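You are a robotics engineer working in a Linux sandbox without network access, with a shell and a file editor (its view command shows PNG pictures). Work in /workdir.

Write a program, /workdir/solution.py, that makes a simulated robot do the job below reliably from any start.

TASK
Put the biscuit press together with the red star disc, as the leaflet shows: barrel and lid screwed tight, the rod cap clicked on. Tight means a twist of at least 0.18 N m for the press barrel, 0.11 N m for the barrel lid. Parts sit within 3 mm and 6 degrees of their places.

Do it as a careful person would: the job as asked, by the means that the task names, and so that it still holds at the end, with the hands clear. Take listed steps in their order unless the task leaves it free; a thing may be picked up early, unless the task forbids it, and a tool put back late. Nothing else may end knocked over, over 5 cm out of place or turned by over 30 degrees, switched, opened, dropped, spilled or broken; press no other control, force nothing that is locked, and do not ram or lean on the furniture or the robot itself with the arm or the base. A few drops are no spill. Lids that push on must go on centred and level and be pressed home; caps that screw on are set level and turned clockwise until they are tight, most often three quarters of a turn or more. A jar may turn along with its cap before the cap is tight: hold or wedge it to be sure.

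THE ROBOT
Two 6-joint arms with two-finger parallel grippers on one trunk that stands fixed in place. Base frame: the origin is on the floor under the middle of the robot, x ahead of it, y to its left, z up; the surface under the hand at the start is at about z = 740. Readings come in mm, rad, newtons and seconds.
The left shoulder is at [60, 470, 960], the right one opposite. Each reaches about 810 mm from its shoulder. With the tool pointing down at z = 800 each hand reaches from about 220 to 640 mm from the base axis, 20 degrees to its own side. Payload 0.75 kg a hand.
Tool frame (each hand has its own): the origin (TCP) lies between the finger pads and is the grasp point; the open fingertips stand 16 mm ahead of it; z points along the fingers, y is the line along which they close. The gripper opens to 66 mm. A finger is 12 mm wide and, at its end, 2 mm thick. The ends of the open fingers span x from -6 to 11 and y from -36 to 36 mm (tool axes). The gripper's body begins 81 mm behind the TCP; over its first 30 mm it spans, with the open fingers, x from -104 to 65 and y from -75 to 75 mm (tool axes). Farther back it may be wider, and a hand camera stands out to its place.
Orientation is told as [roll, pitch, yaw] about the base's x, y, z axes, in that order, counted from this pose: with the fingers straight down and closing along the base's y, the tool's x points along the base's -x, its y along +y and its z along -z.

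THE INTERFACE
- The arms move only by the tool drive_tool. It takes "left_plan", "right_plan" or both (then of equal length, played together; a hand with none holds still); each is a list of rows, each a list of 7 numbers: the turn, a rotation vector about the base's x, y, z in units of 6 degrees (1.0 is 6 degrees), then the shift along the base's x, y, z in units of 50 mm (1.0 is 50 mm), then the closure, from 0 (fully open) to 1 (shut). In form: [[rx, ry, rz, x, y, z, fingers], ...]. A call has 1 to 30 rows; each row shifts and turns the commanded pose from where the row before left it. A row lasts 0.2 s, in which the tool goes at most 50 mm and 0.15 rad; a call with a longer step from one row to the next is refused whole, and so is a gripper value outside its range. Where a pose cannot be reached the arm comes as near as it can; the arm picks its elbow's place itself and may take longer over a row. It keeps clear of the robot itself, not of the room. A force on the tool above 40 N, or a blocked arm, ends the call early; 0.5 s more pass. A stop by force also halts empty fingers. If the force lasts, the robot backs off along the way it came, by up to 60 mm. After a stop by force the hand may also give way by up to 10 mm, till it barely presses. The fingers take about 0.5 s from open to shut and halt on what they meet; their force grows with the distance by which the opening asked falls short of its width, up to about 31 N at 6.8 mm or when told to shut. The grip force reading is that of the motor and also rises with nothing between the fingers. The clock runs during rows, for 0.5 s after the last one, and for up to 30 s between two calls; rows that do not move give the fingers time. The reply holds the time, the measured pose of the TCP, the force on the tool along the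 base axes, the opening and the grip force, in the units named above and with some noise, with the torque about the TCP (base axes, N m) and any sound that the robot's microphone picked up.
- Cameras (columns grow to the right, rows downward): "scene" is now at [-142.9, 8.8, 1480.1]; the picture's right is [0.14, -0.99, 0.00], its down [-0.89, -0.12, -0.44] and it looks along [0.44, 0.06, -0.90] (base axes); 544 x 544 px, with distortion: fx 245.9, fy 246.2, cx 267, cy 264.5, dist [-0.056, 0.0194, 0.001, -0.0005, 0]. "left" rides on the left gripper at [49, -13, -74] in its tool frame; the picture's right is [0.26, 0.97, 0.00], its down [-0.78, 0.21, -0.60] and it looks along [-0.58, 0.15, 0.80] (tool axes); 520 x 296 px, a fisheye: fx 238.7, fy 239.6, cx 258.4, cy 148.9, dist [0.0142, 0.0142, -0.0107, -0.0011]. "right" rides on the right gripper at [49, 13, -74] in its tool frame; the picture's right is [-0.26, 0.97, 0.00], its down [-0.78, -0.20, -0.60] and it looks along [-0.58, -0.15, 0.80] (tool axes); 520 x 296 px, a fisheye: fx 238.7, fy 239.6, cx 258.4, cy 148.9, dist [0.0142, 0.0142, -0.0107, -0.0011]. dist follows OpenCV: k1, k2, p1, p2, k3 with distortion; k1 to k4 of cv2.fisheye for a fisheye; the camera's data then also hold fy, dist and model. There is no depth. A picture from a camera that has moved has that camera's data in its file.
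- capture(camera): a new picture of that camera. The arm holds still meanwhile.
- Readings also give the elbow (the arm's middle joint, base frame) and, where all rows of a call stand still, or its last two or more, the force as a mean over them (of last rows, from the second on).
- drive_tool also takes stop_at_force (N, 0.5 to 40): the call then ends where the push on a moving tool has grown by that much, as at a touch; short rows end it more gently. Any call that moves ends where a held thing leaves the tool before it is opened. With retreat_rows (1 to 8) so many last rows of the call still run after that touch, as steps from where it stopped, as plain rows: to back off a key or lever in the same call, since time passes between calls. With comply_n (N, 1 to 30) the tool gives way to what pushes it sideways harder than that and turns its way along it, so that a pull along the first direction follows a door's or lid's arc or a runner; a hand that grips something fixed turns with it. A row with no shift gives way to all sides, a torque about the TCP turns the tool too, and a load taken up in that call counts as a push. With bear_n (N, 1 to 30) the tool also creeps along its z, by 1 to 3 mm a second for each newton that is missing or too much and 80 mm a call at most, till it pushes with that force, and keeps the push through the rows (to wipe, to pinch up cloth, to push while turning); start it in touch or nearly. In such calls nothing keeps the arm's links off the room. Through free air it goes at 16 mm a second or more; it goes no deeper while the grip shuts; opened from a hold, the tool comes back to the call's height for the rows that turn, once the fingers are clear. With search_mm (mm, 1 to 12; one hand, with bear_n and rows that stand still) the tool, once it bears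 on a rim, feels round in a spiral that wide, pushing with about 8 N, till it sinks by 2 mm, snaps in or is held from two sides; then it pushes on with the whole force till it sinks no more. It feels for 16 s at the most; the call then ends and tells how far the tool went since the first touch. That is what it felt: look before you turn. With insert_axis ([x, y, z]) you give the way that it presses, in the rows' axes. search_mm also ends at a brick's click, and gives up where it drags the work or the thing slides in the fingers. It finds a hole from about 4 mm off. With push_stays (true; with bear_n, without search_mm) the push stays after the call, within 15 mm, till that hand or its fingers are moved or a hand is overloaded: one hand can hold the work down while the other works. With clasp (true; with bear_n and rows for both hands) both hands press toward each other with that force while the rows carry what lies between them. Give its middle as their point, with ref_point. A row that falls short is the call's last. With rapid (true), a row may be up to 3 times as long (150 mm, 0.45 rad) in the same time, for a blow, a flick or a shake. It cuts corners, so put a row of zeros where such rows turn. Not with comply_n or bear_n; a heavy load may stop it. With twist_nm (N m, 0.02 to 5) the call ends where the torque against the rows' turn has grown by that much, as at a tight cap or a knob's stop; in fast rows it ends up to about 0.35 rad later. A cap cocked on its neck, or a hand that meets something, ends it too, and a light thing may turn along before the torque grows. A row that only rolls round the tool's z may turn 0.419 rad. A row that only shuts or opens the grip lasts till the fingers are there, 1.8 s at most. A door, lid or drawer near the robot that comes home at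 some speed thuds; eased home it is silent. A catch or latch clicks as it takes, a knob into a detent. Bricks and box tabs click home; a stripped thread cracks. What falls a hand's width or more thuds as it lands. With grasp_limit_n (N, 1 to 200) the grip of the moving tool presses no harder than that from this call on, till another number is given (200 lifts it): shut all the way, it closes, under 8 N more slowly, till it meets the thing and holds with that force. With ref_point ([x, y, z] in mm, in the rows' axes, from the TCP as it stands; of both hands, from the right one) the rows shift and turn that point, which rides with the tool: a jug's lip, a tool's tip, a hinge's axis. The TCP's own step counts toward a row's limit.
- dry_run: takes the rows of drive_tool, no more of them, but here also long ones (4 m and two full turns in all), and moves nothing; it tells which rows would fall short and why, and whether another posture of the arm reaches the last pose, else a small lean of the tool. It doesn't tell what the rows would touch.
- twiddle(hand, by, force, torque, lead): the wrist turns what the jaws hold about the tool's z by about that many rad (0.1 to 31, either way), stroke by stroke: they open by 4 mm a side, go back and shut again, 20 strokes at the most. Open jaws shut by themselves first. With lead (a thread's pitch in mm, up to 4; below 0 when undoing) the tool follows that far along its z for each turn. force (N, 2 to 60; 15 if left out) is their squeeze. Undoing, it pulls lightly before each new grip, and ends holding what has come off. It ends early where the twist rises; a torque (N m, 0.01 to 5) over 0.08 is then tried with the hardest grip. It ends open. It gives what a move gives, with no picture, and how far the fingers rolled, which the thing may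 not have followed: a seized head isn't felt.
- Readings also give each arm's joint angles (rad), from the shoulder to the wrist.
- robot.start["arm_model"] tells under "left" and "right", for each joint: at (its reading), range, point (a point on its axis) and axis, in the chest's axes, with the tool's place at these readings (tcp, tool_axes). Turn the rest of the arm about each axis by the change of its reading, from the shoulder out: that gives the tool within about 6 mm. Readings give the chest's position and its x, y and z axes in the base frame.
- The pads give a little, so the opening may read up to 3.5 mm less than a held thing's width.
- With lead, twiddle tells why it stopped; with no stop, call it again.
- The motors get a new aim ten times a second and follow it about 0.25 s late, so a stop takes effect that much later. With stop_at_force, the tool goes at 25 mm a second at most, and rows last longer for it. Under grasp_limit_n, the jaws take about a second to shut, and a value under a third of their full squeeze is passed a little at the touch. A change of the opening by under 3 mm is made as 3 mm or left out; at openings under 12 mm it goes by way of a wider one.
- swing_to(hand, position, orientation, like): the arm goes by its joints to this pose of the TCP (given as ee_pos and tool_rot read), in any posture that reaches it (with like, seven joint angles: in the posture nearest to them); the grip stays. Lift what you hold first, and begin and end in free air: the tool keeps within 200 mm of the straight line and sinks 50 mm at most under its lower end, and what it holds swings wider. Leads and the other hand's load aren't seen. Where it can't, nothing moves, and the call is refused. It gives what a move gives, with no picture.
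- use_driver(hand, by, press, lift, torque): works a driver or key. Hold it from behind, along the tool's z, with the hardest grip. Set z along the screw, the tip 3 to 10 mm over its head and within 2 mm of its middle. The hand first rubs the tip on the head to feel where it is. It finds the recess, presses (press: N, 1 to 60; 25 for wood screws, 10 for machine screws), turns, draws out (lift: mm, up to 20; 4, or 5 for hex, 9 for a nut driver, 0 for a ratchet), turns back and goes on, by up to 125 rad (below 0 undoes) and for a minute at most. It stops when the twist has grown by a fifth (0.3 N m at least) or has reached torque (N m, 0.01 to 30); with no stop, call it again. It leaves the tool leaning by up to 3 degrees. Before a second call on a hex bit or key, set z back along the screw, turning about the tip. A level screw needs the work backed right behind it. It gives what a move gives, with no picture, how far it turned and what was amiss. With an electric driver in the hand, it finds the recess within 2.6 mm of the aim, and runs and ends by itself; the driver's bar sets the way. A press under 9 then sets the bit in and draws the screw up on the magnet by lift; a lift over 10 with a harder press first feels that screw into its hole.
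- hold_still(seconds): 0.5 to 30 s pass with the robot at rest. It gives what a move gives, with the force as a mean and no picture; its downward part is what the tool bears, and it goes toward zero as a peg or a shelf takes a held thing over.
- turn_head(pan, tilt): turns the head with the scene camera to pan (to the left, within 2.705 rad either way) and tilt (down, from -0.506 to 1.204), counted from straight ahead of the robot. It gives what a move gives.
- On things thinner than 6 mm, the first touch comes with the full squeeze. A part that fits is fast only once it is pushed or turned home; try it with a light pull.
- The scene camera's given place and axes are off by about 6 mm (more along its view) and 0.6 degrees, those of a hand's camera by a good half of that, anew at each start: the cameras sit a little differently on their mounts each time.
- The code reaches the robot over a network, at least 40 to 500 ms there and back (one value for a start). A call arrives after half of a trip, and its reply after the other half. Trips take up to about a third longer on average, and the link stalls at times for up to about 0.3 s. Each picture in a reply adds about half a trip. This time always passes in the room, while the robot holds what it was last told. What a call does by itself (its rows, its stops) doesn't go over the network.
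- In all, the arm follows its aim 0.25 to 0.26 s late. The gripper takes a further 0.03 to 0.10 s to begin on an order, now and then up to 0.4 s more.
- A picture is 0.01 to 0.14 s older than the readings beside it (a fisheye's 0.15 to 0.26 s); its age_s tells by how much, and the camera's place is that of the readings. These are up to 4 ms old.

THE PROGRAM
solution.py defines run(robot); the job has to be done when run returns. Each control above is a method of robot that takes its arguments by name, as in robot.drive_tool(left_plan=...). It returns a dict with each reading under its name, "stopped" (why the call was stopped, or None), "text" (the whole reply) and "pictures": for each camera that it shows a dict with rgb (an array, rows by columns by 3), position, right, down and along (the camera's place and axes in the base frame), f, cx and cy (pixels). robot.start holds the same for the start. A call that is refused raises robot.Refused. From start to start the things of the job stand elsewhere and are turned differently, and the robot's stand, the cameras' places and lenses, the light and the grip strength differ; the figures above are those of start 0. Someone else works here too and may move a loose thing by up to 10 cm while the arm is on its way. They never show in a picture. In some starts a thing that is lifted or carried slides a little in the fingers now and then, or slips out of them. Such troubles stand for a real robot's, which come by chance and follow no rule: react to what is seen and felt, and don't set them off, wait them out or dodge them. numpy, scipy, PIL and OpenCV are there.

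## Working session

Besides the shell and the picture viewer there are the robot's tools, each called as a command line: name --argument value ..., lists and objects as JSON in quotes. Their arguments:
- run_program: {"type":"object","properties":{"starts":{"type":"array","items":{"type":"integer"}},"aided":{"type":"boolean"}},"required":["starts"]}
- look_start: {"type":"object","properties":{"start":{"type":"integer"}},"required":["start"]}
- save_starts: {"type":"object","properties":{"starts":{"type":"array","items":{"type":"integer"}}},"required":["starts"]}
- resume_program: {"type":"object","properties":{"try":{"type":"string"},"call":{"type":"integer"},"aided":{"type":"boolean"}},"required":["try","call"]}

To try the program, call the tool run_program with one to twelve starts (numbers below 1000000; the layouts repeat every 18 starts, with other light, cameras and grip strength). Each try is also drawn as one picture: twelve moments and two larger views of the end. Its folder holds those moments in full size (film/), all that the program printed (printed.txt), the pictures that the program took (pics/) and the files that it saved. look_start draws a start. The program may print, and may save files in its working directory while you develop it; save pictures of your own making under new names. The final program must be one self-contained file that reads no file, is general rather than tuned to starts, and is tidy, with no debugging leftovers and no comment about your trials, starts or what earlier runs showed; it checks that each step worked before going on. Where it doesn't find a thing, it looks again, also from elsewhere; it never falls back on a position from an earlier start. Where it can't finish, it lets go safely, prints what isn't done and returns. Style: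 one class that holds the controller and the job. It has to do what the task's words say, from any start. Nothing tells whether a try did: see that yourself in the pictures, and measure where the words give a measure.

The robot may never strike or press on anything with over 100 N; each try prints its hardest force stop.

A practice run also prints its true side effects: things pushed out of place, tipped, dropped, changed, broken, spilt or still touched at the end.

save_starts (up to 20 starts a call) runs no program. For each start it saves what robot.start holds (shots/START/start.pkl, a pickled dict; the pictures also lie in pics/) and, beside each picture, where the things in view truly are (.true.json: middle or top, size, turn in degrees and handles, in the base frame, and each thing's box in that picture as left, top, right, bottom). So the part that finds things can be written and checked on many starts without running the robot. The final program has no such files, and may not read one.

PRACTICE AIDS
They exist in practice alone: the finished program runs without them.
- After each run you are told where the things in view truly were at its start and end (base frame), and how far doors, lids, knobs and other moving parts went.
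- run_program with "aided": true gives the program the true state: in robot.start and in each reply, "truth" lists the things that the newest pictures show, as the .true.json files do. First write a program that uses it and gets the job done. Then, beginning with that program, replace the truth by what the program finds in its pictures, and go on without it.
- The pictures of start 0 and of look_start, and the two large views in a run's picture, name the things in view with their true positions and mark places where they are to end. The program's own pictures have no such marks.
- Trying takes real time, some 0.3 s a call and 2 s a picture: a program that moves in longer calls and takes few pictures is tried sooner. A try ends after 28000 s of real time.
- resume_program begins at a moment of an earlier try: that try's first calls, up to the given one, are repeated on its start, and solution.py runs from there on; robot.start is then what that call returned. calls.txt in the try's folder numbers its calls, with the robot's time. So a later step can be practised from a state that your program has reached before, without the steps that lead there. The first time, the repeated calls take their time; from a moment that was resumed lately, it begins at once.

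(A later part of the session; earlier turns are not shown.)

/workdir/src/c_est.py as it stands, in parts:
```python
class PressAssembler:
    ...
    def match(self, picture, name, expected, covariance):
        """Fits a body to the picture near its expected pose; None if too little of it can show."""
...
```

View /workdir/v/m.png

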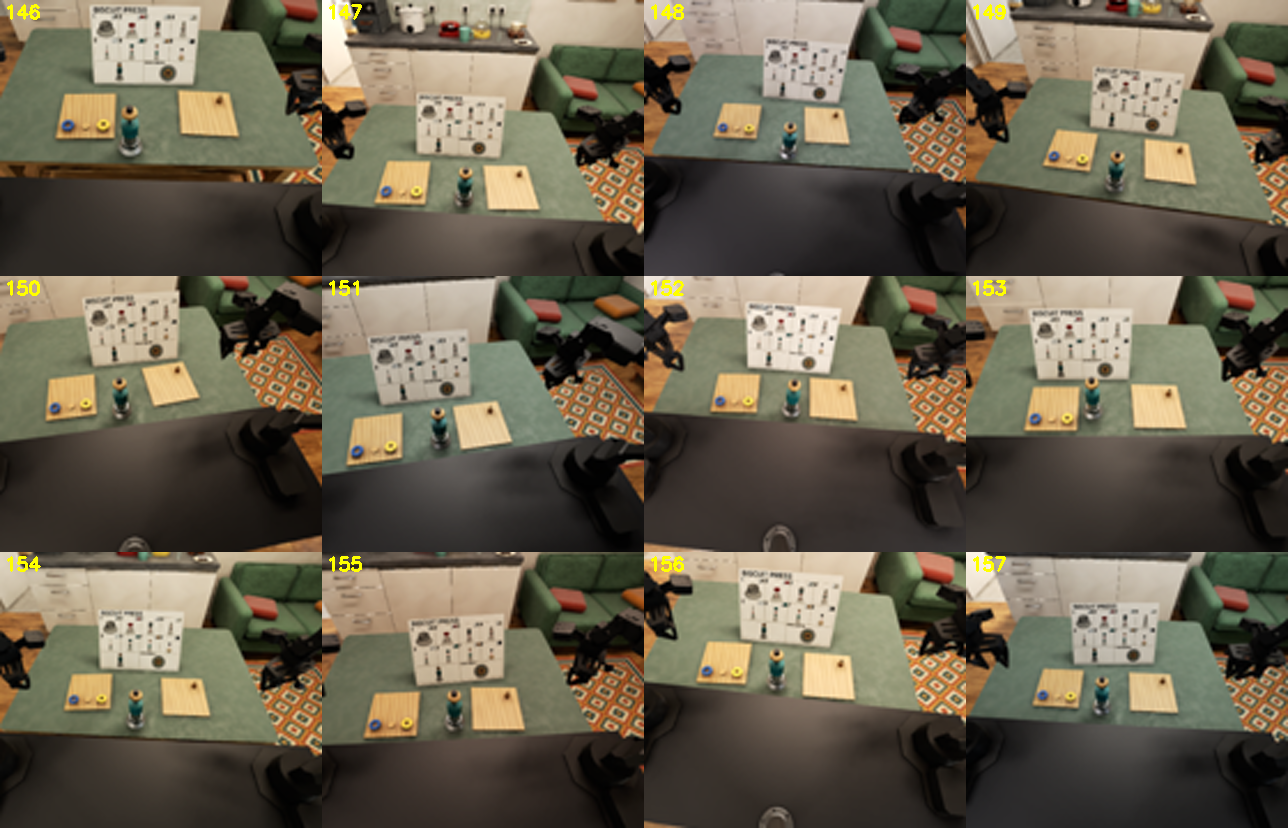

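View /workdir/runs/045_start149/film.png

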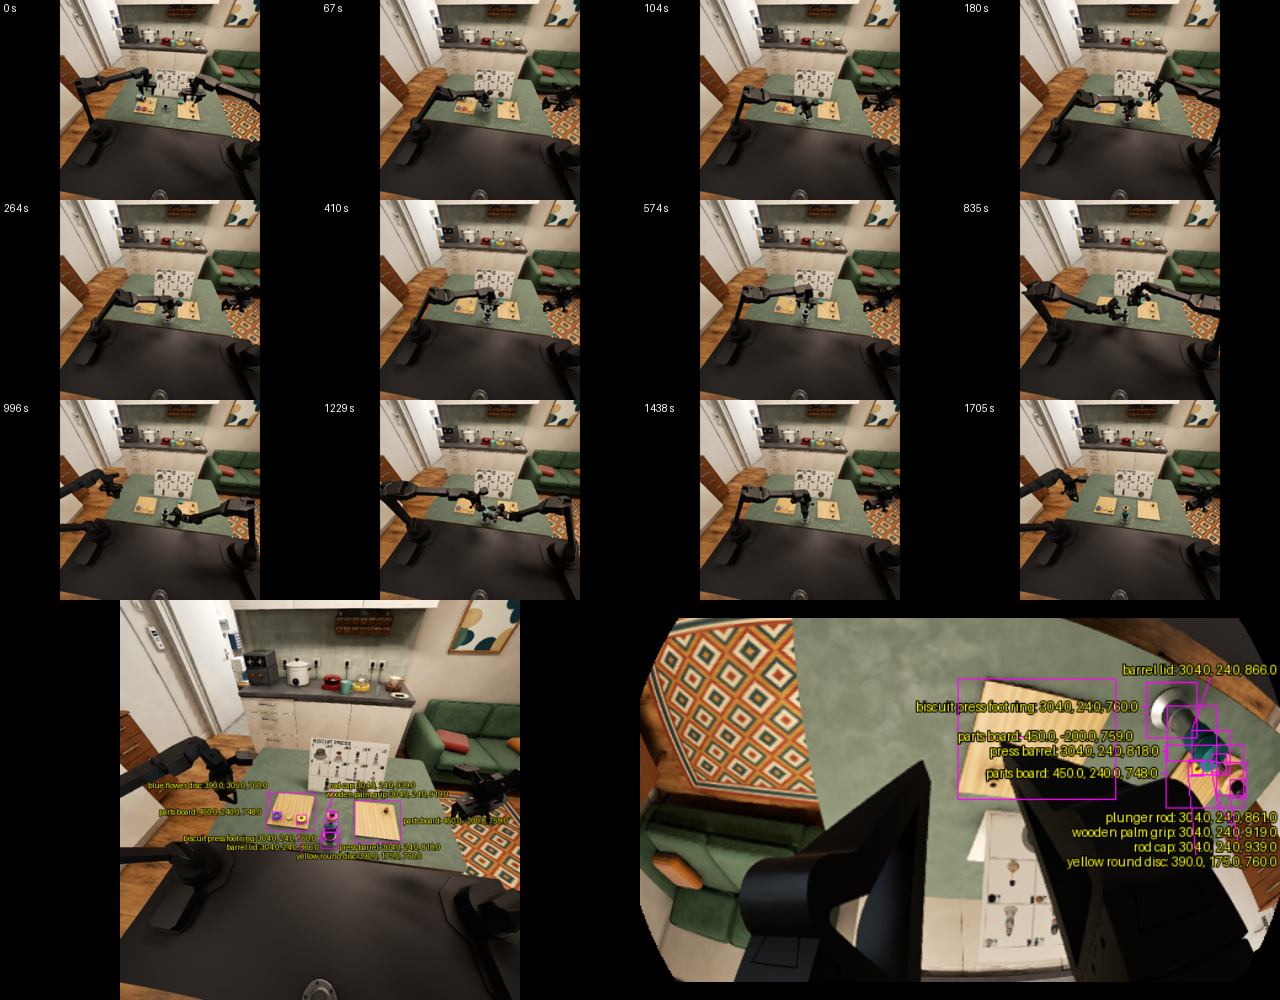

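```bash
cd /workdir && python3 - <<'EOF'
import glob,re,numpy as np
res={0:[],1:[]}
for d in sorted(glob.glob('runs/037_start*')+glob.glob('runs/038*')+glob.glob('runs/040*')):
    k=0; tw={0:[],1:[]}
    for l in open(d+'/log.txt'):
        if 'CHECKPOINT fit_barrel' in l: k=1
        m=re.match(r'#\d+ t\d+ turned (\S+) (\S+)',l)
        if m: tw[k].append(float(m.group(2)))
    if d.endswith('037_start126'): continue
    for k in (0,1):
        t=np.array(tw[k])
        if len(t): res[k].append((np.median(t[t<0.11]) if (t<0.11).any() else np.nan, t.max()))
for k,n in ((0,'barrel'),(1,'lid')):
    r=np.array(res[k]); print(n,len(r),'free-turning',np.nanmin(r[:,0]),np.nanmax(r[:,0]),'peak',r[:,1].min(),r[:,1].max(),'least peak minus free',np.nanmin(r[:,1]-r[:,0]).round(2))
EOF
python3 - <<'EOF'
import cv2,numpy as np,glob,os
def pics(s,lo,hi,hand,n):
    fs=[f for f in sorted(glob.glob(f'/workdir/runs/045_start{s}/pics/*_{hand}.png'),key=lambda f:int(os.path.basename(f).split('_')[0])) if lo<=int(os.path.basename(f).split('_')[0])<=hi]
    out=[]
    for f in fs[:n]:
        im=cv2.resize(cv2.imread(f)[::-1,::-1],(260,148),interpolation=cv2.INTER_AREA); cv2.putText(im,f"{s} {os.path.basename(f)[:-4]}",(4,14),0,.45,(0,255,255),1); out.append(im)
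    return out+[np.zeros((148,260,3),np.uint8)]*(n-len(out))
ims=pics(149,40,110,'left',15)+pics(154,14,130,'*',25)
cv2.imwrite('/workdir/v/m.png',np.vstack([np.hstack(ims[i:i+5]) for i in range(0,len(ims),5)]))
EOF
```

```text
barrel 13 free-turning 0.03 0.06 peak 0.3 0.4 least peak minus free 0.25
lid 13 free-turning 0.02 0.04 peak 0.22 0.35 least peak minus free 0.18
```

View /workdir/v/m.png

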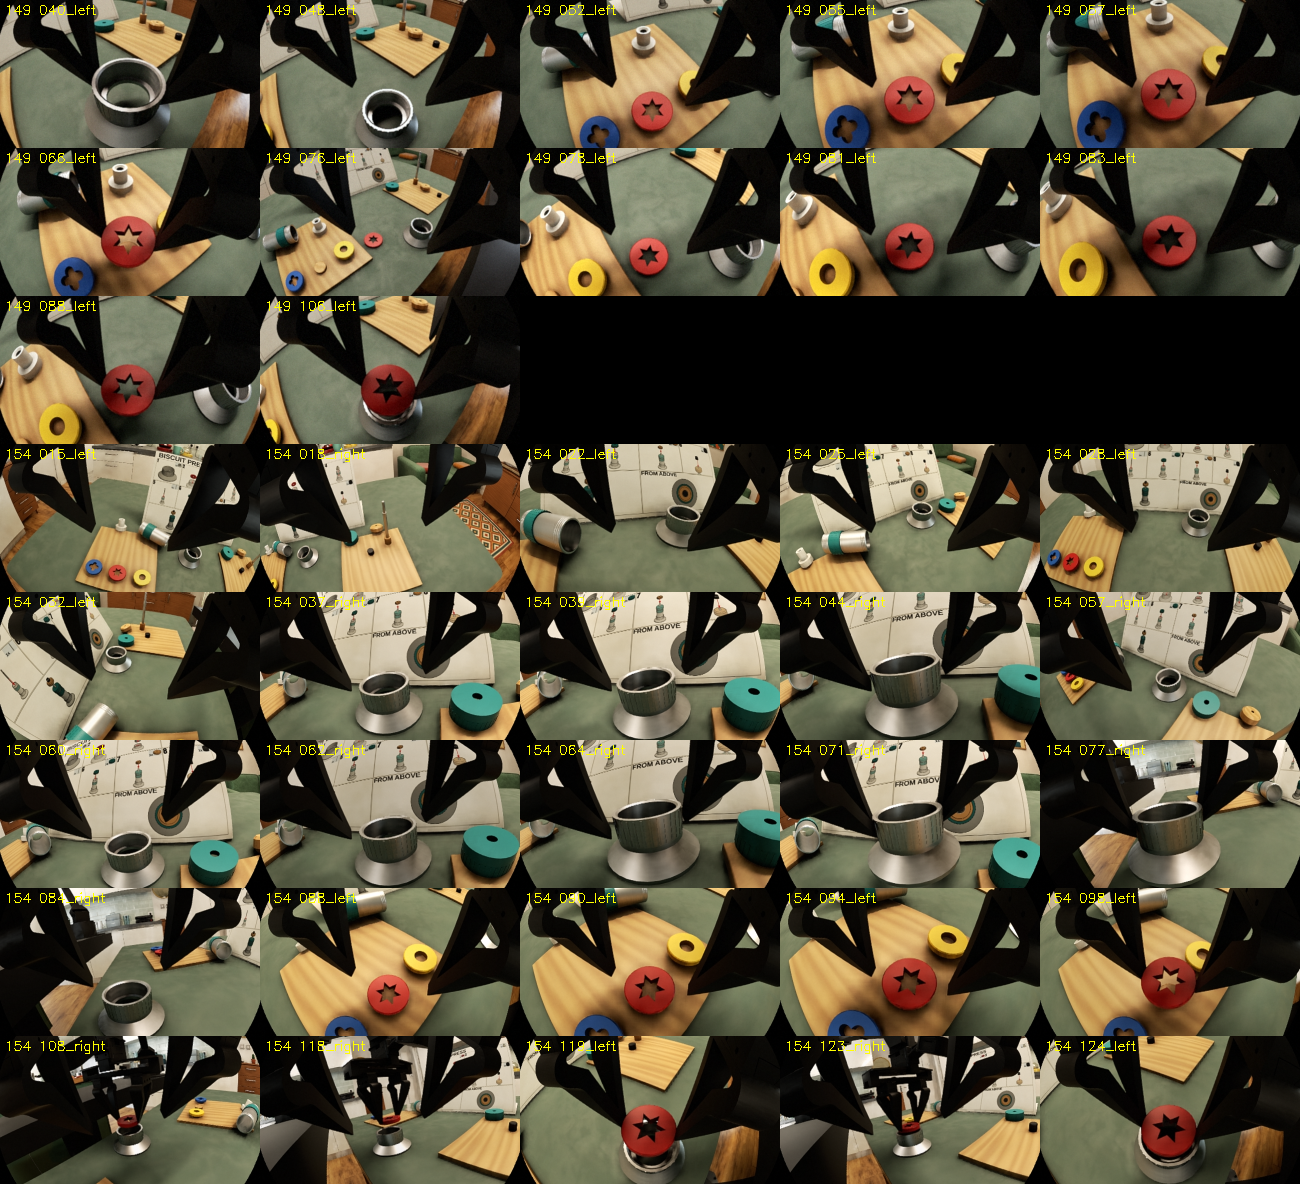

